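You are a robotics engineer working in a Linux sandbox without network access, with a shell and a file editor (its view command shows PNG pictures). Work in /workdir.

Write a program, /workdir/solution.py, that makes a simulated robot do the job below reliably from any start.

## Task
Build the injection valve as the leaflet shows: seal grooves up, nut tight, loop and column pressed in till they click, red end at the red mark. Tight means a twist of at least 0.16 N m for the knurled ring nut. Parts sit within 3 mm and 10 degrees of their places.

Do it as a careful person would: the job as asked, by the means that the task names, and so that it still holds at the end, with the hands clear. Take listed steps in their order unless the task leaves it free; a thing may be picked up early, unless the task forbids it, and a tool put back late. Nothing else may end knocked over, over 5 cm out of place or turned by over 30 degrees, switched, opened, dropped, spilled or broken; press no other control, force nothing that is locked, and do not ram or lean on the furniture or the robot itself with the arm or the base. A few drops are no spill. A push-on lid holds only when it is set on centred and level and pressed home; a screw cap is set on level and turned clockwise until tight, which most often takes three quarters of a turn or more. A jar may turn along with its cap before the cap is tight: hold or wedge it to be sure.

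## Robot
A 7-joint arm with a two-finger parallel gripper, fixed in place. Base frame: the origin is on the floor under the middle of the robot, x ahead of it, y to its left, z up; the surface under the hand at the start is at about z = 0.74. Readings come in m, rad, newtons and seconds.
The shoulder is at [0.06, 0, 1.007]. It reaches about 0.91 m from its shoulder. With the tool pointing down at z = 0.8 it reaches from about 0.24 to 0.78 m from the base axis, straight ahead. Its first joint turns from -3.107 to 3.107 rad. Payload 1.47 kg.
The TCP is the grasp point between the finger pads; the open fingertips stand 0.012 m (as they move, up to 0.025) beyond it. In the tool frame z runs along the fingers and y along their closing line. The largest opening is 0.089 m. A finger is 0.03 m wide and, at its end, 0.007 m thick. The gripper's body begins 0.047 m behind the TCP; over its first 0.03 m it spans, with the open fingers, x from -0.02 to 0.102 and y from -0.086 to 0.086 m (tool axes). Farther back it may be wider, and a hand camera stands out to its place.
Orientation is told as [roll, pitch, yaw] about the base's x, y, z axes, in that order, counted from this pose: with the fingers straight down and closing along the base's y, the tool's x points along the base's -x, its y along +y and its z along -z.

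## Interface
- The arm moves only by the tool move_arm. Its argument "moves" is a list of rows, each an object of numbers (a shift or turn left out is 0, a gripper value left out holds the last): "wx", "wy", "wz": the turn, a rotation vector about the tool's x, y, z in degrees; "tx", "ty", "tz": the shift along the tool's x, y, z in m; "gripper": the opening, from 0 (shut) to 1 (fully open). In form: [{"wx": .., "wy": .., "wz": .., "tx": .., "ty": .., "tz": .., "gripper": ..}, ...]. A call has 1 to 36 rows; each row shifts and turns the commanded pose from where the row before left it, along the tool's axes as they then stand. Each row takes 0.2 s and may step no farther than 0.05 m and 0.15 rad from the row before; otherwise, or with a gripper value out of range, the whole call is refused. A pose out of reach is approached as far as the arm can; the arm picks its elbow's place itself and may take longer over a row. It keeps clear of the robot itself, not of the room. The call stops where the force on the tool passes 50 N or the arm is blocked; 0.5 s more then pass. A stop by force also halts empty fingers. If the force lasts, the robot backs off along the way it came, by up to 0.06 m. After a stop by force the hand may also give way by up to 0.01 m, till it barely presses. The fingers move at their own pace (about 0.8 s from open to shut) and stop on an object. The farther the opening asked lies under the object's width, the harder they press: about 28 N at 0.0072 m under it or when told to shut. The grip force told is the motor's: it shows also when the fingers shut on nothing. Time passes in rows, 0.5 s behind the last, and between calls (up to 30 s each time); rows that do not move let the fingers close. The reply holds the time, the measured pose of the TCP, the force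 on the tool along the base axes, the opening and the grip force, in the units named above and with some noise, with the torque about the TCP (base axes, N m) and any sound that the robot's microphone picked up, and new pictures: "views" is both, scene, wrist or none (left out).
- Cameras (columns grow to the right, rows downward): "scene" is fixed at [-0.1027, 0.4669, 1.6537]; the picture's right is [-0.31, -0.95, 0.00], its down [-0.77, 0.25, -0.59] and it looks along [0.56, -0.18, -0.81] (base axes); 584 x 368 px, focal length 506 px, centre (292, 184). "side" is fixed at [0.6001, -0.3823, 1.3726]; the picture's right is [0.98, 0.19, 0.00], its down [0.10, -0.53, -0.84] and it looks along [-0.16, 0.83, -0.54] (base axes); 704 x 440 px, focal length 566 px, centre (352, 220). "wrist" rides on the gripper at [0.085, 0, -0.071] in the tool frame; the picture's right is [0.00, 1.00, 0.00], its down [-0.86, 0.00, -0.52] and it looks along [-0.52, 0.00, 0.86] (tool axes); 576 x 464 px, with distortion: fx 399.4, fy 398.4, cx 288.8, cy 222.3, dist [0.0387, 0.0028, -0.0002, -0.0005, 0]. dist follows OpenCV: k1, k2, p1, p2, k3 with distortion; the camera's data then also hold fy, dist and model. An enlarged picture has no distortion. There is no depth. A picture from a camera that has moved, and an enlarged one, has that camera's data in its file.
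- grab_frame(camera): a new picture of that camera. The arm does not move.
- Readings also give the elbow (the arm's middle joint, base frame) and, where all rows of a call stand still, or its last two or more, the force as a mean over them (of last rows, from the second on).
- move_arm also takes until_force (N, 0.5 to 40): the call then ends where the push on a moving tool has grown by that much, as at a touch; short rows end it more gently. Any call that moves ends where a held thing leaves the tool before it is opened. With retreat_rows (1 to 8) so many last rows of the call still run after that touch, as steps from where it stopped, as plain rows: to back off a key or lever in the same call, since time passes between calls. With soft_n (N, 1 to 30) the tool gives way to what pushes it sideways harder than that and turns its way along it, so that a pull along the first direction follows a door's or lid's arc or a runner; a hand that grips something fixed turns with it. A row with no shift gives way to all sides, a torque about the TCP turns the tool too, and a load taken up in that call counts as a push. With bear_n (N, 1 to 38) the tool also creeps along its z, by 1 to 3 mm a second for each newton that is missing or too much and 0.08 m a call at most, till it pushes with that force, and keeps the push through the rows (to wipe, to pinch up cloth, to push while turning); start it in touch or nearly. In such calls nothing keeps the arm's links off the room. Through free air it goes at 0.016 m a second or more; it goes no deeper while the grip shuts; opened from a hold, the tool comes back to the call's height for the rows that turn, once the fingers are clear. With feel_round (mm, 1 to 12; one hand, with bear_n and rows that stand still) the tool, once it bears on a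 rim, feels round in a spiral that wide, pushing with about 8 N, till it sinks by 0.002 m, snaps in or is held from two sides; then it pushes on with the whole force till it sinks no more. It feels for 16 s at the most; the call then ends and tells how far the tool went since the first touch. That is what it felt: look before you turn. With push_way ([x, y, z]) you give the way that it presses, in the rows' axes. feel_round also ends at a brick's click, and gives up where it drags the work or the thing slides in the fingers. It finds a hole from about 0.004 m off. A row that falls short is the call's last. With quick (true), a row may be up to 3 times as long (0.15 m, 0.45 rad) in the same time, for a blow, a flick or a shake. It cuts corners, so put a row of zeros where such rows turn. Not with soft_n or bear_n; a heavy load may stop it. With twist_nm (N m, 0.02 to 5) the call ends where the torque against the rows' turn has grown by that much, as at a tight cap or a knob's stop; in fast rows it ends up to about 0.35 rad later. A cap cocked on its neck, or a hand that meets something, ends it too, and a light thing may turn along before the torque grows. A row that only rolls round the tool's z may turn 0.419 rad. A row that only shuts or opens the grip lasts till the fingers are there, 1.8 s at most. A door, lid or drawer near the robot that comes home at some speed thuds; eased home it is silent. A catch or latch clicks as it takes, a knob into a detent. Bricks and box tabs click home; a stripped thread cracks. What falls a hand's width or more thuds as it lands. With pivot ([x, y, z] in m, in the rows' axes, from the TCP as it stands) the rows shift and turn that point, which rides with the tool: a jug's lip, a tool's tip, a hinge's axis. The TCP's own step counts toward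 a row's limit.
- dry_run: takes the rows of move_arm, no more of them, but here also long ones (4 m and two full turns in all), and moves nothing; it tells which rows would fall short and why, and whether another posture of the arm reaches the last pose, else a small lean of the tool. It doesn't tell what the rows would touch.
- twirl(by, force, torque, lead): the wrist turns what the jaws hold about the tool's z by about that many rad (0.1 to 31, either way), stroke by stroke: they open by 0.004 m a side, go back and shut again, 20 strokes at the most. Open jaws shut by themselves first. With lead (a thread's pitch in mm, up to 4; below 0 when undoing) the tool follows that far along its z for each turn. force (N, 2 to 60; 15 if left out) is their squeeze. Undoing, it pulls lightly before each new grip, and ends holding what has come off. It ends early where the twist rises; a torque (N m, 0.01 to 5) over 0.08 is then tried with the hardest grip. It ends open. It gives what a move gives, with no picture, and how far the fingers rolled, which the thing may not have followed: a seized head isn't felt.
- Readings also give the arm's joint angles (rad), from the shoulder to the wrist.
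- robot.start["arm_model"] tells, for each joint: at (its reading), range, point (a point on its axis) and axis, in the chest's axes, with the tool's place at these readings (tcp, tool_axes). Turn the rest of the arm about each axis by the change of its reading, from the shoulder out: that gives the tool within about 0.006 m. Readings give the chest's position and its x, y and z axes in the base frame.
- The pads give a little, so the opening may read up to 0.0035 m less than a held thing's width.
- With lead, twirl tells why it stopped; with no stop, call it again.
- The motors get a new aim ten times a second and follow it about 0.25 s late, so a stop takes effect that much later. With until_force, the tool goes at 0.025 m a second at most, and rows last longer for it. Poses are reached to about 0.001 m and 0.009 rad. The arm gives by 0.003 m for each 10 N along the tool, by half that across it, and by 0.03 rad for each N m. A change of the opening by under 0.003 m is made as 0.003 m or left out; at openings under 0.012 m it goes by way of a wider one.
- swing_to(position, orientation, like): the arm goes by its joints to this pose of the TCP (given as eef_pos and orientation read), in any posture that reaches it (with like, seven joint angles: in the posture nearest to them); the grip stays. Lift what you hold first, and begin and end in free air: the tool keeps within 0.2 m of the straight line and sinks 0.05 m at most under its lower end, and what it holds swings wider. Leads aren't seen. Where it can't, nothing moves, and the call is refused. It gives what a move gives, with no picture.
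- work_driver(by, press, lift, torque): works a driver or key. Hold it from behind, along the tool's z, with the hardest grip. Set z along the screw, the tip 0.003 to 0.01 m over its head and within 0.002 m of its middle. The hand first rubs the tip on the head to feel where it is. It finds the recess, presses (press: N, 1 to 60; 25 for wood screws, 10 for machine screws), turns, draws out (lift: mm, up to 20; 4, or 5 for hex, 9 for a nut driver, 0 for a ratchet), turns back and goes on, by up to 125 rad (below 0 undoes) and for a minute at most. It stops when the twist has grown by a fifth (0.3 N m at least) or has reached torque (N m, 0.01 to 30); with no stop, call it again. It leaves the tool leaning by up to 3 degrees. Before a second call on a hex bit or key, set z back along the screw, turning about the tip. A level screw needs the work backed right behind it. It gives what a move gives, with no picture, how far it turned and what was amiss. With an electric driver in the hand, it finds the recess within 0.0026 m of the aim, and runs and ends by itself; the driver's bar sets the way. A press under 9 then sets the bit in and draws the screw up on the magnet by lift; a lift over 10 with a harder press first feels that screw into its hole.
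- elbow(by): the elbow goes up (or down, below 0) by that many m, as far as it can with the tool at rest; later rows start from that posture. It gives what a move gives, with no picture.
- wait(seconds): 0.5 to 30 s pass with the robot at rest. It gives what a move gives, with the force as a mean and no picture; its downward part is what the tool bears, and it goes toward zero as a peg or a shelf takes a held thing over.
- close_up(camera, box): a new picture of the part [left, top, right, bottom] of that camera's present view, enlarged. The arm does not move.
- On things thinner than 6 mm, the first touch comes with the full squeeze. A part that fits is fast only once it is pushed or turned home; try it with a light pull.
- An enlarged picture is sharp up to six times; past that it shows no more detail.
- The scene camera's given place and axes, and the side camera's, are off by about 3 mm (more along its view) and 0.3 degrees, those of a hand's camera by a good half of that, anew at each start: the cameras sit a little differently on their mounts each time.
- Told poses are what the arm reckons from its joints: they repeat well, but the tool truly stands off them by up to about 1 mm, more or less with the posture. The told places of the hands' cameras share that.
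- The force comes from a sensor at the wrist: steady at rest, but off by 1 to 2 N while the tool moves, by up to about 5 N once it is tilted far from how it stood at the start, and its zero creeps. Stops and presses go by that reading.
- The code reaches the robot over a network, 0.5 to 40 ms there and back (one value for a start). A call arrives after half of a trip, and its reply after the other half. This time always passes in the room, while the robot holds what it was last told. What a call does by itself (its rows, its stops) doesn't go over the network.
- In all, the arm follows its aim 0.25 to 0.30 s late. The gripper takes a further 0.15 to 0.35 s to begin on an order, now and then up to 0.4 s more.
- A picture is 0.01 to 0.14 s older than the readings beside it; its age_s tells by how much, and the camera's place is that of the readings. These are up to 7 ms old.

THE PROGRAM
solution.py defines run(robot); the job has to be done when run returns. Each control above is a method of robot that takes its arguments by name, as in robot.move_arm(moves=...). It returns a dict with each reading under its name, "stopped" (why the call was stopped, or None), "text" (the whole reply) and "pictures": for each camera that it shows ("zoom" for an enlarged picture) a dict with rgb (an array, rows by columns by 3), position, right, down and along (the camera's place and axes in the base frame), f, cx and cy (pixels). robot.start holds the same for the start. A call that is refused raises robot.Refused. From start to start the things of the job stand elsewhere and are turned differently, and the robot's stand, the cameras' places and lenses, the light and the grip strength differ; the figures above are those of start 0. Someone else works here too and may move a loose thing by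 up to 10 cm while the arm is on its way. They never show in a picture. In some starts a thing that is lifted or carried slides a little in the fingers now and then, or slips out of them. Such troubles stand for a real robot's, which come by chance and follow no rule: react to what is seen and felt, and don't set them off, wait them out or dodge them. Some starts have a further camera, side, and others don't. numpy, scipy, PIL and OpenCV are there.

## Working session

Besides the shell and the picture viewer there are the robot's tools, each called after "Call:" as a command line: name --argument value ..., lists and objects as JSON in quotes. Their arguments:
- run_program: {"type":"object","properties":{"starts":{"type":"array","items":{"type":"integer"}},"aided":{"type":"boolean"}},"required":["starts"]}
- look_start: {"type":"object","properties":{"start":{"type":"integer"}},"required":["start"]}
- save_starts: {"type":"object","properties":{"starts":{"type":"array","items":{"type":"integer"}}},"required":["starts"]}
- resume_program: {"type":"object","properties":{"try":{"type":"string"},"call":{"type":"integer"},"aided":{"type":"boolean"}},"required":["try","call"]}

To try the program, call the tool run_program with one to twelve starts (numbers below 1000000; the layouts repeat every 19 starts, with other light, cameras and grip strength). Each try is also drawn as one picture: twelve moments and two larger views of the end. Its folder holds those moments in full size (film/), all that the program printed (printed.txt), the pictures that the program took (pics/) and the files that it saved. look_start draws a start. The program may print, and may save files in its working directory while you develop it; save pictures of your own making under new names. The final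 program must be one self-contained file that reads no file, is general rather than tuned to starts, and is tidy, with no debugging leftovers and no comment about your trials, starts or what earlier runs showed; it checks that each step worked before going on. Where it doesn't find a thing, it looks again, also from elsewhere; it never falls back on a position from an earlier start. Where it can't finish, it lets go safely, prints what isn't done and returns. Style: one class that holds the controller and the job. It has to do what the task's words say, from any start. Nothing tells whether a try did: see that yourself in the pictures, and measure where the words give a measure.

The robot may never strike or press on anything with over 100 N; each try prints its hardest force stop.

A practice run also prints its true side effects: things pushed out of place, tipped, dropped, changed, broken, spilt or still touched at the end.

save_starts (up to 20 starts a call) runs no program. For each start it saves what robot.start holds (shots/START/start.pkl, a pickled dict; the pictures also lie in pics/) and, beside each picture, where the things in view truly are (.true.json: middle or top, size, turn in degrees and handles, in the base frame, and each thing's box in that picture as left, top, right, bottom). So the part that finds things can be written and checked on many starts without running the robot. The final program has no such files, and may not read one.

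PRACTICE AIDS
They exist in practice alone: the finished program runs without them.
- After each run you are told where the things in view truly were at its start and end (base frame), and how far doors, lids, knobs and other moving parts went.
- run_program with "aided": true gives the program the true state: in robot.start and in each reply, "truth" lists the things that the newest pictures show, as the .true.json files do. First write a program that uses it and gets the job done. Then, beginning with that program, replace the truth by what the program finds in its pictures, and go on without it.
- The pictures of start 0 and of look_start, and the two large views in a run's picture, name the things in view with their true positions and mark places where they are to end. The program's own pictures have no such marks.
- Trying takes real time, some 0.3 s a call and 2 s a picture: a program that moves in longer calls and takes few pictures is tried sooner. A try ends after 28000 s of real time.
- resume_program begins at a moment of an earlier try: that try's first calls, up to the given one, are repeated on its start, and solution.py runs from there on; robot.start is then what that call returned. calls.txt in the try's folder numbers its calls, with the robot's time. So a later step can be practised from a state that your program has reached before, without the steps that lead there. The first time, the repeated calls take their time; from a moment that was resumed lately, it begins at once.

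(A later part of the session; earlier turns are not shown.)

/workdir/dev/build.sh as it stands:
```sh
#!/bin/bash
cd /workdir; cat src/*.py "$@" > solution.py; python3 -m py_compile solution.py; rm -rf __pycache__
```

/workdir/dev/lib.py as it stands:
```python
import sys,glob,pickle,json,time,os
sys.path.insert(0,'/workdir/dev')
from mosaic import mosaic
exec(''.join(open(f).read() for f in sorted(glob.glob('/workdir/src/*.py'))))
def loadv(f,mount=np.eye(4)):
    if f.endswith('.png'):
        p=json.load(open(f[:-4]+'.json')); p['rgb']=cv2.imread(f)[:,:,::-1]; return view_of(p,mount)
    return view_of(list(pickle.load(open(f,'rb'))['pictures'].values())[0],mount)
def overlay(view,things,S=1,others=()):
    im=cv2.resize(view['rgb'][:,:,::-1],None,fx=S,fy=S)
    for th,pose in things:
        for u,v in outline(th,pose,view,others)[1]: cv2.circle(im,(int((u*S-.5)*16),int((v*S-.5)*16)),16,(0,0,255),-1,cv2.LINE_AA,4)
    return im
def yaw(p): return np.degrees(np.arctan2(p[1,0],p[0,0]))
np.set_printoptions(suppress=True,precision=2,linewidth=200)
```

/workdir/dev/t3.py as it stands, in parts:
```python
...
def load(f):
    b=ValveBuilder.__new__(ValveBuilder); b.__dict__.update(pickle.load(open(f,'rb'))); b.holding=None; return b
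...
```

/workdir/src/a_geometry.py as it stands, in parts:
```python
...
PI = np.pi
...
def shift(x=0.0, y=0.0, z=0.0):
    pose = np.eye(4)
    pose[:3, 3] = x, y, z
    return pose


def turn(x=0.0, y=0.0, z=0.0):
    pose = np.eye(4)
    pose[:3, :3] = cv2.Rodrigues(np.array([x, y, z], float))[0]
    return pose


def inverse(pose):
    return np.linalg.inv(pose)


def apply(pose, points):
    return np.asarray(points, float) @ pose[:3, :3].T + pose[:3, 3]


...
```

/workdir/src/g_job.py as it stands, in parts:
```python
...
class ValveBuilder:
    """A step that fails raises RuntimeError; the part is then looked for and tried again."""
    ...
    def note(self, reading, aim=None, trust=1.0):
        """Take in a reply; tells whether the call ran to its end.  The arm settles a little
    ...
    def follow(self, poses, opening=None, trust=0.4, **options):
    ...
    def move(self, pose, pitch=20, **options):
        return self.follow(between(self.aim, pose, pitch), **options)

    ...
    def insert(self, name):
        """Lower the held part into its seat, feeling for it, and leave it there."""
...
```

```bash
cd /workdir && ls runs/018_start1/*.pkl; python3 - <<'E'
import sys; sys.path.insert(0,'/workdir/dev')
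from t3 import *
b=load('/workdir/runs/018_start1/state_313.pkl')
open('/workdir/dev/p_loop.py','w').write(f'''
def run(robot):
    np.set_printoptions(suppress=True, precision=2, linewidth=200)
    b = ValveBuilder.__new__(ValveBuilder); b.robot = robot; b.holding = None; b.clicked = False
    b.note(robot.start); home = b.tool.copy()
    base = np.array({b.places['base'].tolist()})
    B = turn(z=np.radians(-90))
    pos = lambda: np.round(apply(inverse(B), b.tool[:3, 3] - home[:3, 3]) + [-0.1, 0.6, 123.4], 1)
    for mode in ('dither', 'feel'):
        for dx, dy in ((0, 0), (-0.5, -0.5), (1.5, -1.2), (0.5, -2), (-1.3, 0.3)):
            t = shift(*apply(B, [dx, dy, 0])) @ home
            b.move(t, 3); b.move(t, 3); p0 = pos()
            b.move(shift(z=-7) @ t, 0.7, trust=0, until_force=2); p1 = pos()
            t0 = b.reading['t']
            if mode == 'feel':
                b.note(robot.move_arm(moves=[dict(tz=0)] * 3, bear_n=6, feel_round=2.5))
                txt = [l for l in b.reading['text'].split(chr(10)) if not l.startswith(('t:', 'eef', 'ori', 'ft_', 'torque', 'width', 'finger', 'joint', 'elbow', 'chest', 'mean'))]
            else:
                s = b.tool.copy(); txt = ''
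                if b.reading['stopped']:
                    ks = np.arange(1, 25)
                    b.follow([shift(-0.4 * min(k, 6) + 1.2 * np.cos(k * PI / 4) * min(k / 12, 1) * (k < 24), 1.2 * np.sin(k * PI / 4) * min(k / 12, 1) * (k < 24), -min(k, 6)) @ s for k in ks], trust=0)
            print(mode, p0[:2], p1, pos(), b.reading['ft_force'], round(b.reading['t'] - t0, 1), txt)
            b.move(shift(z=home[2, 3] - b.tool[2, 3]) @ b.tool, 3)
''')
E
dev/build.sh dev/p_loop.py
```

```text
runs/018_start1/state_124.pkl
runs/018_start1/state_145.pkl
runs/018_start1/state_176.pkl
runs/018_start1/state_197.pkl
runs/018_start1/state_313.pkl
runs/018_start1/state_359.pkl
runs/018_start1/state_361.pkl
runs/018_start1/state_40.pkl
runs/018_start1/state_441.pkl
runs/018_start1/state_456.pkl
runs/018_start1/state_471.pkl
runs/018_start1/state_486.pkl
runs/018_start1/state_534.pkl
runs/018_start1/state_549.pkl
runs/018_start1/state_563.pkl
runs/018_start1/state_578.pkl
runs/018_start1/state_592.pkl
runs/018_start1/state_60.pkl
runs/018_start1/state_607.pkl
runs/018_start1/state_621.pkl
runs/018_start1/state_86.pkl
```

Call:
resume_program --try "018_start1" --call 190

```text
start 1: the program ran to its end; ended at 496 s after 50 calls; force stops 0; side effects: iv loop is still touched; picture: runs/020_start1/film.png
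truly, at the start (base frame, m): thrust bearing middle [0.609, 0.049, 0.744], turned -115.0 degrees; rotor shaft middle [0.642, 0.1, 0.759], turned -6.0 degrees; rotor seal middle [0.537, 0.407, 0.744], turned 117.0 degrees; stator ring middle [0.7, 0.175, 0.753], turned 130.0 degrees; stator middle [0.776, 0.045, 0.751], turned -46.0 degrees; waste vial middle [0.689, 0.101, 0.764], turned 83.0 degrees; knurled ring nut middle [0.362, 0.104, 0.765], turned 93.0 degrees; sample loop middle [0.673, 0.267, 0.788], turned -88.0 degrees; trap column middle [0.397, 0.235, 0.747], turned 179.0 degrees
truly, at the end (base frame, m): stator middle [0.56, 0.305, 0.85], turned -90.0 degrees; waste vial middle [0.689, 0.101, 0.764], turned 83.0 degrees; knurled ring nut middle [0.56, 0.305, 0.826], turned 107.0 degrees; sample loop middle [0.56, 0.304, 0.901], turned -93.0 degrees; trap column middle [0.397, 0.235, 0.747], turned 179.0 degrees; valve parts stand middle [0.672, 0.292, 0.752], turned -88.0 degrees; yellow stopcock middle [0.544, -0.066, 0.775], turned -90.0 degrees; blue sorbent cartridge middle [0.593, -0.066, 0.777], turned -90.0 degrees; valve leaflet middle [0.94, 0.188, 0.873], turned -90.0 degrees; blue fraction tube middle [0.637, -0.066, 0.789], turned -90.0 degrees; blue stopcock middle [0.544, -0.11, 0.775], turned -90.0 degrees; red fraction tube middle [0.637, -0.11, 0.789], turned -90.0 degrees
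dither [-0.2  0.6] [ -0.2   0.6 120.3] [ -0.3  -2.2 115.3] [1.2, -0.8, 3.3] 5.4 
dither [-0.6 -0.4] [ -0.6  -0.1 120.6] [ -1.4  -1.8 120.1] [0.0, -1.0, 6.9] 5.4 
dither [1.2 0.2] [  1.5  -0.3 120.3] [  1.4  -1.4 119.9] [-1.1, -1.6, 8.9] 5.3 
dither [ 0.3 -1.7] [ -0.1  -1.2 119.7] [  0.7  -2.9 119.5] [-0.4, -1.7, 8.1] 5.4 
dither [-1.7  0.3] [ -1.8   0.6 119.6] [ -1.6  -0.8 118.9] [-0.2, -1.3, 8.4] 5.4 
feel [0.3 0.3] [  0.2   0.9 119.3] [  0.7   0.  116.8] [-0.4, 0.3, 6.0] 17.2 ['the tool went since the first touch: [-0.0013, -0.0007, -0.0028]']
feel [-0.2 -0.1] [ -0.2  -0.1 116.4] [ -1.    1.3 112.7] [-0.4, 0.2, 5.5] 17.2 ['the tool went since the first touch: [0.0012, 0.0007, -0.0038]']
feel [ 1.8 -0.9] [  1.6  -0.8 116.1] [  3.6  -1.5 113. ] [1.1, -4.3, 7.1] 17.4 ['the tool went since the first touch: [-0.0009, -0.002, 0.0002]']
feel [-0.7 -2.1] [ -0.9  -2.  116.7] [ -4.1  -3.7 112.9] [-1.7, -3.7, 7.0] 17.3 ['the tool went since the first touch: [-0.0018, 0.0031, -0.0001]']
feel [-1.4  1.3] [ -1.6   1.4 116. ] [ -0.1   0.8 112.7] [1.0, -3.5, 7.5] 17.3 ['the tool went since the first touch: [-0.0008, -0.0018, -0.0002]']
```

```bash
cd /workdir && cat > dev/p_loop.py <<'E'

def run(robot):
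    np.set_printoptions(suppress=True, precision=2, linewidth=200)
    b = ValveBuilder.__new__(ValveBuilder); b.robot = robot; b.holding = None; b.clicked = False
    b.note(robot.start); home = b.tool.copy()
    B = turn(z=np.radians(-90))
    pos = lambda: np.round(apply(inverse(B), b.tool[:3, 3] - home[:3, 3]) + [-0.1, 0.6, 123.4], 1)
    for dx, dy in ((0, -0.8), (-0.3, -1), (1.3, -1.2), (0.5, -1.8), (0.5, -0.2), (1.2, -0.5), (-0.2, -1.6), (0.5, -1), (1.3, -1.8), (-0.8, -1)):
        t = shift(*apply(B, [dx, dy, 0])) @ home
        b.move(t, 3); b.move(t, 3); p0 = pos()
        b.move(shift(z=-7) @ t, 0.7, trust=0, until_force=2); p1 = pos()
        t0 = b.reading['t']
        s = shift(z=b.tool[2, 3] - t[2, 3]) @ t
        if b.reading['stopped']:
            b.follow([shift(*1.3 * np.array([np.cos(k * PI / 4), np.sin(k * PI / 4)]) * min(k / 8, 1, (20 - k) / 4), -min(k, 3.5)) @ s for k in range(1, 21)], trust=0)
        print(p0[:2], p1, pos(), b.reading['ft_force'], round(b.reading['t'] - t0, 1))
        b.move(shift(z=home[2, 3] - b.tool[2, 3]) @ b.tool, 3)
E
dev/build.sh dev/p_loop.py
```

```text
(no output)
```

Call:
resume_program --try "018_start1" --call 190

```text
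start 1: the program ran to its end; ended at 420 s after 49 calls; force stops 0; side effects: iv loop is still touched; picture: runs/021_start1/film.png
truly, at the start (base frame, m): thrust bearing middle [0.609, 0.049, 0.744], turned -115.0 degrees; rotor shaft middle [0.642, 0.1, 0.759], turned -6.0 degrees; rotor seal middle [0.537, 0.407, 0.744], turned 117.0 degrees; stator ring middle [0.7, 0.175, 0.753], turned 130.0 degrees; stator middle [0.776, 0.045, 0.751], turned -46.0 degrees; waste vial middle [0.689, 0.101, 0.764], turned 83.0 degrees; knurled ring nut middle [0.362, 0.104, 0.765], turned 93.0 degrees; sample loop middle [0.673, 0.267, 0.788], turned -88.0 degrees; trap column middle [0.397, 0.235, 0.747], turned 179.0 degrees
truly, at the end (base frame, m): stator middle [0.56, 0.305, 0.85], turned -90.0 degrees; waste vial middle [0.689, 0.101, 0.764], turned 83.0 degrees; knurled ring nut middle [0.56, 0.305, 0.826], turned 107.0 degrees; sample loop middle [0.562, 0.306, 0.895], turned -91.0 degrees; trap column middle [0.397, 0.235, 0.747], turned 179.0 degrees; valve parts stand middle [0.672, 0.292, 0.752], turned -88.0 degrees; blue sorbent cartridge middle [0.593, -0.066, 0.777], turned -90.0 degrees; yellow stopcock middle [0.544, -0.066, 0.775], turned -90.0 degrees; valve leaflet middle [0.94, 0.188, 0.873], turned -90.0 degrees; blue fraction tube middle [0.637, -0.066, 0.789], turned -90.0 degrees; blue stopcock middle [0.544, -0.11, 0.775], turned -90.0 degrees; red fraction tube middle [0.637, -0.11, 0.789], turned -90.0 degrees
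[ 0.1 -0.5] [ -0.2  -0.5 119.1] [ -0.3  -0.4 116.4] [0.0, -0.5, 0.1] 4.5
[-1.  -0.5] [ -0.9  -0.4 120. ] [ -0.9  -0.2 116.9] [0.9, -1.1, -0.1] 4.5
[ 1.1 -1.1] [  0.5  -0.8 119.8] [  0.8  -0.3 117. ] [0.8, 0.7, 0.2] 4.5
[ 0.1 -1.5] [  0.5  -1.  119.5] [  0.2  -1.4 116.3] [1.2, -0.4, 0.2] 4.6
[0.6 0. ] [  0.6   0.2 120.1] [  0.2   0.5 117.1] [0.7, -0.6, 0.0] 4.5
[1.2 0.5] [  1.    0.8 119.1] [  0.7   0.  115.9] [0.7, -0.2, -0.1] 4.5
[-0.2 -1.2] [ -0.   -0.9 120.1] [ -0.7  -1.2 117.2] [0.7, -1.3, -0.2] 4.6
[ 0.5 -0.8] [  0.1  -0.8 116.9] [  0.1  -0.8 116.9] [0.9, -0.6, -0.1] 0.0
[ 1.5 -1.4] [  1.1  -1.  119.7] [  1.1  -1.3 116.8] [0.8, 0.2, -0.3] 4.5
[-1.  -0.7] [ -0.9  -0.7 120. ] [ -1.    0.4 116.1] [-0.2, -1.9, -0.2] 4.5
```

```bash
cd /workdir && wc -l src/*.py && cat src/a_geometry.py src/b_models.py
```

```text
   58 src/a_geometry.py
  206 src/b_models.py
  233 src/c_fit.py
  149 src/d_find.py
   93 src/e_arm.py
  115 src/f_plan.py
  649 src/g_job.py
 1503 total
"""Build the injection valve.

Every thing is found in the hand camera's pictures by fitting a model of its edges, is
measured again in the fingers, is seated under force control and is checked by sight.
Lengths are in mm, angles in rad, poses are 4 x 4 matrices in the robot's base frame.
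"""
import functools
import itertools

import cv2
import numpy as np
from scipy.optimize import least_squares
from scipy.spatial.transform import Rotation

PI = np.pi
UP = np.array([0.0, 0.0, 1.0])
TABLE = 740.0


# ---------------------------------------------------------------- poses

def shift(x=0.0, y=0.0, z=0.0):
    pose = np.eye(4)
    pose[:3, 3] = x, y, z
    return pose


def turn(x=0.0, y=0.0, z=0.0):
    pose = np.eye(4)
    pose[:3, :3] = cv2.Rodrigues(np.array([x, y, z], float))[0]
    return pose


def inverse(pose):
    return np.linalg.inv(pose)


def apply(pose, points):
    return np.asarray(points, float) @ pose[:3, :3].T + pose[:3, 3]


def rotation_of(pose):
    return Rotation.from_matrix(pose[:3, :3]).as_rotvec()


def angle_between(a, b):
    return np.arctan2(np.linalg.norm(np.cross(a, b)), np.dot(a, b))


def wrap(angle, period=2 * PI):
    return (angle + period / 2) % period - period / 2


def swivel(pose, rotation, pivot):
    """The pose turned about a point by a rotation vector in the outer frame."""
    return shift(*pivot) @ turn(*rotation) @ shift(*-np.asarray(pivot)) @ pose


# ---------------------------------------------------------------- the things
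# An edge is a row of point and tangent.  A shape is a cylinder along y (z, radius, y0, y1),
# an upright cylinder (x, y, radius, z0, z1) or a box (x0, x1, y0, y1, z0, z1).

def circle(radius, z, x=0.0, y=0.0, count=48, start=0.0, span=2 * PI):
    a = start + (np.arange(count) + 0.5) * span / count
    return np.c_[x + radius * np.cos(a), y + radius * np.sin(a), z + 0 * a,
                 -np.sin(a), np.cos(a), 0 * a]


def line(a, b, count=5):
    a, b = np.array(a, float), np.array(b, float)
    along = (np.arange(count)[:, None] + 0.8) / (count + 0.6)
    return np.c_[a + along * (b - a), np.tile((b - a) / np.linalg.norm(b - a), (count, 1))]


def polygon(corners, z, count=5):
    return np.vstack([line((*corners[i - 1], z), (*corners[i], z), count)
                      for i in range(len(corners))])


def rectangle(x0, x1, y0, y1, z, count=5):
    return polygon([(x0, y0), (x1, y0), (x1, y1), (x0, y1)], z, count)


def posts(corners, z0, z1, count=5):
    return np.vstack([line((*c, z0), (*c, z1), count) for c in corners])


def within(shapes, points, grow=0.0):
    x, y, z = points[..., 0], points[..., 1], points[..., 2]
    inside = np.zeros(x.shape, bool)
    for s in shapes:
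        level = (z > s[-2] - grow) & (z < s[-1] + grow)
        if len(s) == 4:
            inside |= within([(0, *s)], points[..., [0, 2, 1]], grow)
        elif len(s) == 5:
            inside |= level & ((x - s[0]) ** 2 + (y - s[1]) ** 2 < (s[2] + grow) ** 2)
        else:
            inside |= (level & (x > s[0] - grow) & (x < s[1] + grow)
                       & (y > s[2] - grow) & (y < s[3] + grow))
    return inside


def skin(shapes, pitch=2.5):
    """Points all over the surface of the shapes."""
    def spaced(a, b):
        return np.linspace(a, b, int(np.ceil((b - a) / pitch)) + 1)

    points = []
    for s in shapes:
        if len(s) == 4:
            points.append(skin([(0, *s)], pitch)[:, [0, 2, 1]])
        elif len(s) == 5:
            rings = [(s[2], z) for z in spaced(s[3], s[4])]
            rings += [(r, z) for r in spaced(0, s[2])[:-1] for z in s[3:]]
            points += [circle(r, z, s[0], s[1], int(2 * PI * r / pitch) + 2)[:, :3]
                       for r, z in rings]
        else:
            for face in range(3):
                axes = [s[2 * i:2 * i + 2] if i == face else spaced(*s[2 * i:2 * i + 2])
                        for i in range(3)]
                points.append(np.stack(np.meshgrid(*axes), -1).reshape(-1, 3))
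    return np.vstack(points)


def model(solid, edges=(), marks=(), walls=(), cut=(), rough=0.0):
    """`marks` are the edges that tell how the thing is turned about its own z;
    `walls` are the cylinders whose outlines are seen; `rough` is how ragged its edges are."""
    edges, marks = (np.vstack([np.zeros((0, 6)), *e]) for e in (edges, marks))
    points = skin(solid)
    low, high = points.min(0), points.max(0)
    return dict(solid=solid, cut=cut, walls=walls, marks=marks, skin=points,
                edges=edges[~within(cut, edges[:, :3], -0.15)], middle=(low + high) / 2,
                radius=np.linalg.norm(points - (low + high) / 2, axis=1).max(), rough=rough)


BOTH = (1, -1)
NOTCHES = [(-2.03, 2.03, 17.1, 30, -1, 40), (-2.03, 2.03, -30, -17.1, -1, 40)]
HEXAGON = [(8.08 * np.cos(a), 8.08 * np.sin(a)) for a in (np.arange(6) + 0.5) * PI / 3]


def notch_edges(top):
    edges = []
    for s in BOTH:
        corners = [(-2.03, s * 21.4), (-2.03, s * 17.1), (2.03, s * 17.1), (2.03, s * 21.4)]
        edges += [line((*a, z), (*b, z), 4) for a, b in zip(corners, corners[1:]) for z in (0, top)]
        edges.append(posts(corners[::3], 0, top))
    return edges


def base_model():
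    """The valve's base, from the foot of the valve body's axis; x runs towards the clips."""
    dowels = [(0, s * 19, 1.5, 72.5, 103.4) for s in BOTH]
    edges = [circle(21.15, 72.45), circle(22, 72.2), circle(8.8, 72.45, count=24),
             circle(8.3, 77.6, count=24), circle(7.53, 77.6, count=24),
             circle(6.55, 76.6, count=24), circle(15.45, 45, 100, 24, 32),
             circle(15.45, 58.2, 100, 24, 32), circle(11.55, 57, 100, 24, 32),
             rectangle(45.2, 57.3, -36.8, -15.2, 45, 8)]
    edges += [circle(1.5, 103.4, 0, s * 19, 8) for s in BOTH]
    solid = [(-39, 139, -49, 49, 0, 44.9), (0, 0, 22, 45, 72.2), (0, 0, 8.8, 72, 77.2),
             (100, 24, 15.45, 45, 58.2), (-58, 158, -12, 12, 0, 6)] + dowels
    for x in (80.1, 104.1):
        x0, x1 = x - 3.87, x + 3.87
        edges += [rectangle(x0, x1, -34.3, -17.7, 45, 4),
                  posts(itertools.product((x0, x1), (-34.3, -17.7)), 45, 58, 4)]
        edges += [line((side, -31.5, 51.6), (side, -20.5, 51.6), 4) for side in (x0, x1)]
        solid.append((x0, x1, -34.3, -17.7, 45, 51.6))
        for y0, y1 in ((-34.3, -31.5), (-20.5, -17.7)):
            edges.append(rectangle(x0, x1, y0, y1, 58, 2))
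            solid.append((x0, x1, y0, y1, 45, 58))
    walls = [(0, s * 19, 1.5, z, z + 15) for s in BOTH for z in (73, 88)]
    return model(solid, edges, walls=walls + [(100, 24, 15.45, 45, 58)],
                 cut=[(0, 0, 6.55, 50, 90), (100, 24, 11.55, 45, 90)])


def loop_model():
    fittings = [(s * 10, 0, 4.95, 7, 20) for s in BOTH]
    pins = [(s * 10, 0, 2.5, 0, 7) for s in BOTH]
    edges = [circle(4.95, z, s * 10, 0, 20) for s in BOTH for z in (7, 20)]
    edges += [rectangle(-5.6, 5.6, -4.3, 4.3, z) for z in (55.2, 61.5)]
    edges.append(posts(itertools.product((-5.6, 5.6), (-4.3, 4.3)), 55.2, 61.5, 3))
    edges += [circle(radius, y, 0, 42.5, 32)[:, [0, 2, 1, 3, 5, 4]]
              for radius in (15.25, 16.75) for y in (-2.7, 2.7)]
    return model(fittings + pins + [(-5.6, 5.6, -4.3, 4.3, 55.2, 61.5), (42.5, 16.75, -2.7, 2.7)],
                 marks=edges, walls=fittings + pins, cut=[(42.5, 15.25, -5, 5)])


MODELS = dict(
    base=base_model(),
    stand=model([(-57.5, 57.5, -25, 25, 0, 24)],
                [rectangle(-57.5, 57.5, -25, 25, z, 16) for z in (0, 24)]),
    bearing=model(
        [(0, 0, 14.5, 0.5, 7.5), (0, 0, 14, 0, 8)],
        [circle(r, z, count=40) for r, z in ((14, 8), (14.5, 7.5), (10.15, 8), (9.15, 7),
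                                             (9.15, 1), (14.5, 0.5))],
        walls=[(0, 0, 14.5, 1, 7)], cut=[(0, 0, 9.15, -1, 9)]),
    rotor=model(
        [(0, 0, 14.5, 22.2, 31.65), (0, 0, 14.15, 22, 32), (0, 0, 6.2, 10, 22),
         (-2, 2, -5.5, 5.5, 0, 10)] + [(s * 9.5, 0, 1.75, 32, 37) for s in BOTH],
        [circle(14.15, 32), circle(14.5, 31.65), circle(14.5, 22.2), circle(6.2, 10, count=20)],
        [circle(1.75, z, s * 9.5, 0, 14) for s in BOTH for z in (32, 37)]
        + [posts(itertools.product((-1.9, 1.9), (-5.4, 5.4)), 0.5, 8, 3)],
        [(0, 0, 14.5, 22.2, 31.6), (0, 0, 6.2, 10, 22)]
        + [(s * 9.5, 0, 1.75, 32, 37) for s in BOTH]),
    seal=model(
        [(0, 0, 14.5, 0, 8)], [circle(14.5, 8, count=64), circle(14.5, 0)],
        [circle(2.13, z, s * 9.5, 0, 18) for s in BOTH for z in (0, 8)],
        [(0, 0, 14.5, 0, 8)]),
    ring=model(
        [(0, 0, 21.45, 0, 26)],
        [circle(r, z, count=56) for r in (21.45, 15.2) for z in (0, 26)], notch_edges(26),
        [(0, 0, 21.45, 0, 26)], [(0, 0, 15.2, -1, 40)] + NOTCHES),
    stator=model(
        [(0, 0, 21.5, 0, 7), (0, 0, 16.47, 0, 22)],
        [circle(21.5, 0), circle(21.5, 7), circle(16.47, 7), circle(16.47, 22, count=64)],
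        [circle(2.95, 22, s * 10, 0, 20) for s in BOTH]
        + [circle(2.95, 22, 0, s * 10, 8) for s in BOTH] + notch_edges(7),
        [(0, 0, 21.5, 0, 7), (0, 0, 16.47, 7, 22)], NOTCHES),
    nut=model(
        [(0, 0, 27.6, 0, 50)],
        [circle(27.6, 49.9, count=97), circle(27.6, 0, count=97), circle(17.2, 49.9, count=67),
         circle(22.5, 0, count=67)],
        walls=[(0, 0, 27.8, 0, 50)], cut=[(0, 0, 17.2, -1, 60), (0, 0, 22.5, -1, 45)], rough=0.2),
    loop=loop_model(),
    column=model(
        [(0, 0, 5, -30, 30), (0, 0, 7.5, 22.35, 35.65), (0, 0, 7.5, -35.65, -22.35)],
        marks=[polygon(HEXAGON, s * z, 3) for s in BOTH for z in (22.35, 35.65)]
        + [posts(HEXAGON, s * 22.35, s * 35.65, 4) for s in BOTH],
        walls=[(0, 0, 5, z, z + 15) for z in (-22.5, -7.5, 7.5)]),
    vial=model(
        [(0, 0, 11, 0, 33), (0, 0, 8.5, 33, 47), (0, 0, 7.5, 33, 48)],
        [circle(11, 1), circle(11, 33), circle(8.5, 36.1), circle(8.5, 47, count=32),
         circle(7.5, 48, count=32), circle(3.9, 48, count=24)],
        walls=[(0, 0, 11, 1, 17), (0, 0, 11, 17, 33), (0, 0, 8.5, 36, 47)]),
)

FULL_OPENING = 88.9


def fingertip(opening):
    """How far the fingertips stand beyond the TCP; they swing on 55 mm links."""
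    return np.sqrt(55.0 ** 2 - (opening / 2 - 9) ** 2) - 30.0


def hand_boxes(opening, shut_to=None):
    """The hand in the tool frame, with the room its fingers sweep in closing."""
    inner = (opening if shut_to is None else shut_to) / 2
    half, tip = opening / 2, max(fingertip(opening), fingertip(2 * inner))
    back = fingertip(opening)
    boxes = [(-25, 31, -52, 52, -80, -47), (-40, 40, -56, 56, -290, -80),
             (-58, -30, -18, 18, -121, -82), (72, 109, -15, 15, -101, -65),
             (30, 80, -7, 7, -130, -88)]
    for width, y0, y1, z0, z1 in ((15.8, inner, half + 7.3, back - 10, tip),
                                  (15.8, inner, half + 14, back - 42, tip - 9),
                                  (14, inner + 2, half + 24, -60, tip - 40),
                                  (7, inner + 10, half + 37, -70, tip - 54),
                                  (7, inner + 10, half + 50, -85, tip - 61)):
        boxes += [(-width, width, y0, y1, z0, z1), (-width, width, -y1, -y0, z0, z1)]
    return boxes


def hand_model(opening):
    return dict(solid=hand_boxes(opening)[5:], cut=(), middle=np.zeros(3), radius=120)
```

```bash
cd /workdir && cat src/c_fit.py src/d_find.py
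```

```text
# ---------------------------------------------------------------- fitting models to pictures

DIRECTIONS = 8
RAY_STEPS = np.cumsum(np.linspace(0.4, 2.4, 64))


def told_camera(picture):
    axes = Rotation.from_matrix(np.c_[picture["right"], picture["down"], picture["along"]])
    return shift(*1000 * np.asarray(picture["position"])) @ turn(*axes.as_rotvec())


def view_of(picture, mount=np.eye(4)):
    """A picture without distortion, with its camera corrected by `mount`."""
    rgb, f = np.ascontiguousarray(picture["rgb"]), picture["f"]
    centre = np.array([picture["cx"], picture["cy"]], float)
    if picture.get("dist") is not None:
        lens = np.array([[f, 0, centre[0] - 0.5], [0, picture.get("fy", f), centre[1] - 0.5],
                         [0, 0, 1]])
        plain = lens.copy()
        plain[1, 1] = f
        rgb = cv2.undistort(rgb, lens, np.asarray(picture["dist"], float), None, plain)
    told = told_camera(picture)
    return dict(rgb=rgb, f=f, centre=centre, told=told, camera=told @ mount,
                size=np.array(rgb.shape[1::-1]),
                tone=cv2.GaussianBlur(np.sqrt(rgb.astype(np.float32) / 255), (0, 0), 0.8))


def project(view, points):
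    """Pixels of the points, and the mm that a pixel covers there."""
    local = (points - view["camera"][:3, 3]) @ view["camera"][:3, :3]
    scale = np.maximum(local[..., 2:], 1.0) / view["f"]
    return local[..., :2] / scale + view["centre"], scale[..., 0]


def cast(view, pixel, height):
    """Where the ray through a pixel meets a level plane."""
    ray = view["camera"][:3, :3] @ np.append((pixel - view["centre"]) / view["f"], 1)
    eye = view["camera"][:3, 3]
    return eye + ray * (height - eye[2]) / min(ray[2], -1e-3)


def in_picture(view, pixels, border=3):
    return ((pixels > border) & (pixels < view["size"] - border)).all(-1)


def hidden(points, eye, things):
    """Which of the points lie behind any of the (model, pose) things, seen from the eye."""
    rays = eye - points
    rays /= np.linalg.norm(rays, axis=1)[:, None]
    blocked = np.zeros(len(points), bool)
    for thing, pose in things:
        offset = apply(pose, thing["middle"]) - points
        ahead = (offset * rays).sum(1)
        half = np.sqrt(np.maximum(thing["radius"] ** 2 - (offset ** 2).sum(1) + ahead ** 2, 0))
        near = np.flatnonzero(~blocked & (half > 0) & (ahead + half > 0))
        if len(near):
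            steps = np.maximum(ahead - half, 0)[near, None] + RAY_STEPS * max(
                1.0, thing["radius"] / 60)
            local = (apply(inverse(pose), points[near])[:, None].astype(np.float32)
                     + ((rays[near] @ pose[:3, :3])[:, None] * steps[..., None]).astype(np.float32))
            blocked[near] = (within(thing["solid"], local, -0.1)
                             & ~within(thing["cut"], local, 0.1)).any(1)
    return blocked


def outline(thing, pose, view, others=(), only_marks=False):
    """The edges that the view shows of a thing: points, pixels, normals and mm per pixel."""
    eye = view["camera"][:3, 3]
    edges = [thing["marks"]]
    if not only_marks:
        edges.append(thing["edges"])
        ex, ey, _ = apply(inverse(pose), eye)
        for x, y, radius, z0, z1 in thing["walls"]:
            facing = np.arctan2(ey - y, ex - x)
            aside = np.arccos(min(radius / max(np.hypot(ex - x, ey - y), 1e-6), 1))
            edges.append(posts([(x + radius * np.cos(a), y + radius * np.sin(a))
                                for a in (facing - aside, facing + aside)], z0, z1,
                               int(np.clip((z1 - z0) / 1.5, 3, 12))))
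    edges = np.vstack(edges)
    points = apply(pose, edges[:, :3])
    pixels, scale = project(view, points)
    tangents = (project(view, points + 0.1 * edges[:, 3:] @ pose[:3, :3].T)[0] - pixels)
    length = np.linalg.norm(tangents, axis=1)
    seen = in_picture(view, pixels) & (length * scale > 0.025)
    seen[seen] = ~hidden(points[seen], eye, [(thing, pose), *others])
    normals = tangents[seen][:, ::-1] * [-1, 1] / length[seen, None]
    return points[seen], pixels[seen], normals, scale[seen]


def edge_distances(view):
    """For each of several directions, every pixel's distance to an edge running that way."""
    if "distances" not in view:
        gx, gy = (cv2.Sobel(view["tone"], -1, *order, scale=1 / 8) for order in ((1, 0), (0, 1)))
        xx, xy, yy = ((a * b).sum(2) for a, b in ((gx, gx), (gx, gy), (gy, gy)))
        way = 0.5 * np.arctan2(2 * xy, xx - yy)
        strength = np.sqrt(0.5 * (xx + yy + np.hypot(xx - yy, 2 * xy)))
        view["floor"] = floor = max(0.006, 2.6 * float(np.median(strength)))
        dx, dy = ((strength * f(way) * 2e4).astype(np.int16) for f in (np.cos, np.sin))
        found = cv2.Canny(dx, dy, floor * 2e4, floor * 4e4, L2gradient=True) > 0
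        view["distances"] = np.stack([cv2.distanceTransform(
            (~(found & (abs(wrap(way - k * PI / DIRECTIONS, PI)) < 0.36))).astype(np.uint8),
            cv2.DIST_L2, 3) for k in range(DIRECTIONS)])
    return view["distances"]


def edge_match(view, pixels, normals, blur):
    """From 0 to 1 for each pixel: how near it is to an edge that runs its way."""
    way = np.round(np.arctan2(normals[..., 1], normals[..., 0]) * DIRECTIONS / PI).astype(int)
    at = np.clip(pixels.astype(np.int32), 0, view["size"] - 1)
    distance = edge_distances(view)[way % DIRECTIONS, at[..., 1], at[..., 0]]
    return 1 / (1 + (distance / blur) ** 2)


def sweep(thing, pose, view, reach, axes=np.eye(3)[:2], others=()):
    """Slide the thing along two axes to where its edges match best: (score, pose)."""
    points, pixels, normals, scale = outline(thing, pose, view, others)
    if len(points) < 15:
        return 0.0, pose
    pick = slice(None, None, 1 + len(points) // 200)
    points, pixels, normals, scale = points[pick], pixels[pick], normals[pick], scale[pick]
    rates = np.stack([project(view, points + axis)[0] - pixels for axis in axes])
    best, pitch = np.zeros(2), max(0.7, reach / 16)
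    for span, step in ((reach, pitch), (pitch, pitch / 3)):
        ticks = np.arange(-round(span / step), round(span / step) + 1) * step
        moves = best + np.stack(np.meshgrid(ticks, ticks), -1).reshape(-1, 2)
        scores = edge_match(view, pixels + np.tensordot(moves, rates, 1), normals,
                            np.maximum(max(0.7 * step, 0.45) / scale, 1.0)).mean(1)
        best = moves[scores.argmax()]
    return scores.max(), shift(*best @ axes) @ pose


def spin(thing, pose, view, angles, others=()):
    """Turn the thing about its own axis to where its marks match best."""
    def score(angle):
        _, pixels, normals, scale = outline(thing, pose @ turn(z=angle), view, others, True)
        return (edge_match(view, pixels, normals, np.maximum(0.4 / scale, 1)) - 0.3).sum()

    return pose @ turn(z=max(angles, key=score))


def edge_offsets(view, pixels, normals, scale, reach):
    """Along each normal: the offsets (mm) and strengths of the picture's clearest edges."""
    edge_distances(view)
    steps = np.arange(-(int(reach / np.median(scale)) + 4), int(reach / np.median(scale)) + 5.0)
    across = pixels[:, None] + steps[:, None] * normals[:, None] - 0.5
    tangents = (normals[:, ::-1] * [1, -1])[:, None]
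    profile = sum(cv2.remap(view["tone"], (across + k * tangents).astype(np.float32), None,
                            cv2.INTER_LINEAR, borderMode=cv2.BORDER_REPLICATE)
                  for k in (-1.5, 0, 1.5)) / 3
    slope = np.linalg.norm(profile[:, 2:] - profile[:, :-2], axis=2) / 2
    before, here, after = slope[:, :-2], slope[:, 1:-1], slope[:, 2:]
    peaks = np.where((here >= before) & (here > after) & (here > view["floor"]), here, 0)
    offsets = steps[2:-2] + 0.5 * (before - after) / np.minimum(before - 2 * here + after, -1e-9)
    order = np.argsort(-peaks, axis=1)[:, :5]
    peaks = np.take_along_axis(peaks, order, 1)
    offsets = np.take_along_axis(offsets, order, 1) * scale[:, None]
    return np.where(peaks > 0, offsets, 99.0), np.minimum(peaks / (3 * view["floor"]), 1)


def polish(thing, pose, views, doubt, axes=np.eye(3), others=(), rough=0.0):
    """Refine a pose that is nearly right, from many small trial offsets.

    `doubt` tells how far it may be off: three shifts along and three turns about the columns
    of `axes`.  Gives the pose, the share of its edges that were found, and those edges.
    """
    doubt = np.maximum(np.asarray(doubt, float), 1e-6)
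    moved, share, matches = np.zeros(6), 0.0, []
    random = np.random.default_rng(0)
    for reach, starts in ((2.2, 40), (1.2, 24), (0.6, 1)):
        pivot = apply(pose, thing["middle"])
        sights = [outline(thing, pose, view, others) for view in views]
        sights = [(view, *sight) for view, sight in zip(views, sights) if len(sight[0])]
        if sum(len(sight[1]) for sight in sights) < 15:
            return pose, 0.0, []
        rates, offsets, strengths = [], [], []
        for view, points, pixels, normals, scale in sights:
            motions = [*axes.T, *(np.cross(axis, points - pivot) / 30 for axis in axes.T)]
            rates.append(np.stack([((project(view, points + 0.1 * m)[0] - pixels) * normals).sum(1)
                                   * scale * 10 for m in motions], 1) * [1, 1, 1, 30, 30, 30])
            found = edge_offsets(view, pixels, normals, scale, reach + rough)
            offsets.append(found[0])
            strengths.append(found[1])
        rates, offsets, strengths = np.vstack(rates) * doubt, np.vstack(offsets), np.vstack(strengths)
        fine = np.maximum(0.08 + rough, 0.45 * np.concatenate([sight[4] for sight in sights]))
        # Trial offsets are drawn so that they move the outline about equally in all ways.
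        spread = np.linalg.inv(rates.T @ rates / len(rates) / (reach / 7) ** 2 + np.eye(6))
        trials = random.standard_normal((starts, 6)) @ np.linalg.cholesky(spread).T
        trials[0] = 0
        for width in (3, 3, 2, 2, 1.5, 1, 1, 1):
            errors = offsets - (trials @ rates.T)[..., None]
            fits = strengths / (1 + (errors / (width * fine[:, None])) ** 2)
            nearest = fits.argmax(2)[..., None]
            errors, fits = (np.take_along_axis(a, nearest, 2)[..., 0] for a in (errors, fits))
            weights = fits ** 2 / (width * fine) ** 2 / 4
            normal = (rates.T * weights[:, None]) @ rates + np.eye(6)
            pull = (weights * errors) @ rates - trials - moved
            trials = trials + np.linalg.solve(normal, pull[..., None])[..., 0]
        best = (fits.sum(1) / 4 - ((trials + moved) ** 2).sum(1)).argmax()
        moved += trials[best]
        step = trials[best] * doubt
        good = abs(errors[best]) < 2 * fine
        share, matches, at = good.mean(), [], 0
        for view, points, pixels, normals, scale in sights:
            rows = slice(at, at + len(points))
            at += len(points)
            hit = np.take_along_axis(offsets[rows], nearest[best, rows], 1) / scale[:, None]
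            keep = good[rows]
            matches.append((view, apply(inverse(pose), points[keep]),
                            (pixels + hit * normals)[keep], normals[keep]))
        pose = shift(*axes @ step[:3]) @ swivel(pose, axes @ step[3:], pivot)
    return pose, share, matches


def calibrate(pose, sights):
    """The hand camera's mounting error and a fixed thing's pose, from its edges as matched
    from several stations.  Each station may be a little off as well."""
    def unpack(x):
        return shift(*x[:3]) @ turn(*x[3:6]), shift(*x[6:9]) @ pose @ turn(z=x[9])

    def errors(x):
        mount, thing = unpack(x)
        out = [x[:3] / 2.0, x[3:6] / 0.004, [(thing[2, 3] - TABLE) / 0.5]]
        for slack, matches in zip(x[10:].reshape(-1, 6), sights):
            out += [slack[:3] / 0.25, slack[3:] / 0.0006]
            for view, points, pixels, normals in matches:
                camera = view["told"] @ mount @ shift(*slack[:3]) @ turn(*slack[3:])
                seen, scale = project(dict(view, camera=camera), apply(thing, points))
                out.append(((seen - pixels) * normals).sum(1) * scale / 0.3)
        return np.concatenate(out)

    return unpack(least_squares(errors, np.zeros(10 + 6 * len(sights)), x_scale="jac").x)


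# ---------------------------------------------------------------- spotting things by colour

# For each thing, patches that it bears: colour, middle, least and most area in mm^2.
KEYS = dict(
    base=[("red", (51.2, -26, 45), 130, 480)],
    stand=[("yellow", (26, 0, 78), 40, 330)],
    bearing=[("yellow", (0, 0, 5), 150, 900), ("pale", (0, 0, 5), 150, 900)],
    rotor=[("dot", (9.5, 0, 35), 3, 60), ("busy", (0, 0, 22), 250, 2600)],
    seal=[("orange", (0, 0, 5), 150, 1100)],
    ring=[("blue", (0, 0, 15), 400, 2600)],
    stator=[("dot", (10, 0, 22), 3, 60), ("busy", (0, 0, 10), 400, 3200)],
    nut=[("black", (0, 0, 50), 250, 1500), ("dark", (0, 0, 25), 1500, 6000)],
    loop=[("yellow", (0, 0, 58), 30, 330)],
    column=[("red", (0, 0, -29), 100, 480)],
    vial=[("pink", (0, 0, 48), 12, 130), ("brown", (0, 0, 17), 150, 1200)])


def colour_masks(view):
    if "masks" not in view:
        smooth = cv2.GaussianBlur(view["rgb"].astype(np.float32) / 255, (0, 0), 0.6)
        hue, richness, light = cv2.split(cv2.cvtColor(smooth, cv2.COLOR_RGB2HSV))
        around = cv2.morphologyEx(light, cv2.MORPH_CLOSE, np.ones((9, 9)))
        level, hue = np.median(light), wrap(hue, 360)
        slope = np.hypot(*(abs(cv2.Sobel(view["tone"], -1, *order, scale=1 / 8)).max(2)
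                           for order in ((1, 0), (0, 1))))
        view["masks"] = dict(
            red=(abs(hue + 2) < 14) & (richness > 0.48) & (light > 0.55 * level),
            orange=(abs(hue - 24) < 12) & (richness > 0.33) & (light > 0.5 * level),
            yellow=(abs(hue - 50) < 18) & (richness > 0.36) & (light > 0.3 * level),
            pale=(abs(hue - 55) < 25) & (richness > 0.14),
            pink=(abs(hue - 3) < 20) & (richness > 0.16) & (light > 0.7 * level),
            blue=(abs(hue + 143) < 20) & (richness > 0.42),
            brown=(abs(hue - 8) < 28) & (richness > 0.3) & (light < 0.75 * level),
            black=light < 0.16 * level, dark=light < 0.55 * level,
            bold=(light < 0.62 * level) | (richness > 0.36) | (slope > 0.03),
            busy=cv2.morphologyEx((slope > 0.016).astype(np.uint8), cv2.MORPH_CLOSE,
                                  np.ones((9, 9))) > 0,
            dot=(light < 0.72 * around) & (around > 0.55 * level) & (richness < 0.35))
    return view["masks"]


def patches(view, colour, least, most, covered):
    """The middles of the patches of a colour that have about such an area."""
    mask = (colour_masks(view)[colour] & ~covered).astype(np.uint8)
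    _, _, stats, middles = cv2.connectedComponentsWithStats(mask)
    found = []
    for (_, _, width, tall, area), middle in zip(stats[1:], middles[1:] + 0.5):
        scale = project(view, cast(view, middle, TABLE + 30))[1]
        if least < area * scale ** 2 < most and max(width, tall) * scale < 2.2 * most ** 0.5:
            found.append(middle)
    return found


def wheel(thing, pose, view, pivot, angles, blur):
    """Turn the thing about the upright through a pivot to where its edges match best."""
    points, _, normals, scale = outline(thing, pose, view)
    if len(points) < 15:
        return pose
    pixels = np.stack([project(view, apply(swivel(np.eye(4), a * UP, pivot), points))[0]
                       for a in angles])
    turned = (normals @ [1, 1j]) * np.exp(-1j * np.asarray(angles))[:, None]
    scores = edge_match(view, pixels, np.stack([turned.real, turned.imag], -1), blur / scale)
    scores = (scores * in_picture(view, pixels)).sum(1)
    return swivel(pose, angles[scores.argmax()] * UP, pivot)


def resting(name, tilt):
    """The thing lying on the plane z = 0 with its axis tipped by that angle."""
    pose = turn(y=tilt) @ turn(z=PI / 2)
    return shift(z=-apply(pose, MODELS[name]["skin"])[:, 2].min()) @ pose


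def guesses(name, tilt, view, covered, landing):
    """(score, pose) wherever the view suggests the thing, resting at that tilt.
    `landing(pixel, height)` tells where a point of that height over its support lies."""
    thing, rest, found = MODELS[name], resting(name, tilt), []
    on_end = abs(np.sin(tilt)) < 0.1
    for colour, key, least, most in KEYS[name]:
        key = apply(rest, key)
        for pixel in patches(view, colour, least, most, covered):
            point = landing(pixel, key[2])
            if point is None:
                continue
            pose = shift(*point - key) @ rest
            if most < 500:
                pose = wheel(thing, pose, view, point, np.arange(0, 2 * PI, 0.05), 2.0)
                found.append(sweep(thing, pose, view, 3))
            else:
                found += [sweep(thing, swivel(pose, angle * UP, point), view, 10)
                          for angle in ([0] if on_end else np.arange(0, 2 * PI, 0.2))]
    return found


def grooved(view, pose):
    """Whether the face of a seal that is uppermost in this pose shows the dark grooves."""
    rings = np.stack([circle(radius, 8)[:, :3] for radius in np.arange(3.5, 7, 0.25)])
    pixels = project(view, apply(pose, rings))[0]
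    red = cv2.remap(view["tone"], (pixels - 0.5).astype(np.float32), None, cv2.INTER_LINEAR)[..., 0]
    return (red.min(0) < 0.85 * np.percentile(red, 80)).mean() > 0.2


def facing(name, view, pose):
    """The pose, turned end for end if the seal's grooves or the column's red end ask for it."""
    if name == "seal" and abs(pose[2, 2]) > 0.7:
        pose = pose if pose[2, 2] > 0 else pose @ turned_over(8)
        return pose if grooved(view, pose) else pose @ turned_over(8)
    if name == "column":
        pixels = project(view, apply(pose, [[0, 0, -29], [0, 0, 29]]))[0]
        if in_picture(view, pixels).all():
            first, second = (view["tone"][v, u] @ [1, -1, 0] for u, v in pixels.astype(int))
            return pose if first > second - 0.1 else pose @ turned_over(0)
    return pose


def shadow_of(view, things, grow):
    """The pixels that the (model, pose) things cover, with a rim of so many pixels."""
    mask = np.zeros(view["rgb"].shape[:2], np.uint8)
    for thing, pose in things:
        for shape in thing["solid"]:
            pixels = project(view, apply(pose, skin([shape], 12)))[0]
            cv2.fillConvexPoly(mask, cv2.convexHull(np.clip(pixels, -4e3, 4e3).astype(np.int32)), 1)
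    return cv2.dilate(mask, np.ones((2 * grow + 1,) * 2, np.uint8)) > 0


def clutter_map(view, known, fingers):
    """Each pixel's distance to anything strange; NaN where the picture doesn't tell."""
    blind = shadow_of(view, fingers, 6)
    blind[:10] = blind[-10:] = blind[:, :12] = blind[:, -12:] = True
    strange = colour_masks(view)["bold"] & ~blind & ~shadow_of(view, known, 6)
    strange = cv2.morphologyEx(strange.astype(np.uint8), cv2.MORPH_CLOSE, np.ones((13, 13)))
    strange = cv2.morphologyEx(strange, cv2.MORPH_OPEN, np.ones((4, 4)))
    return np.where(blind, np.nan, cv2.distanceTransform(1 - strange, cv2.DIST_L2, 3)
                    - cv2.distanceTransform(strange, cv2.DIST_L2, 3))


def clutter_gap(views, points):
    """How far the points keep from strange things: a point is clear if any view sees past it.
    The higher a point, the less the views from above can say against it."""
    points = points[points[:, 2] < TABLE + 140]
    gaps = np.full(len(points), -np.inf)
    for view in views:
        pixels, scale = project(view, points)
        seen = in_picture(view, pixels)
        u, v = pixels[seen].astype(int).T
        gaps[seen] = np.fmax(gaps[seen], view["clutter"][v, u] * scale[seen])
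    gaps += 0.6 * np.maximum(points[:, 2] - TABLE - 85, 0)
    return gaps[np.isfinite(gaps)].min(initial=99.0)
```

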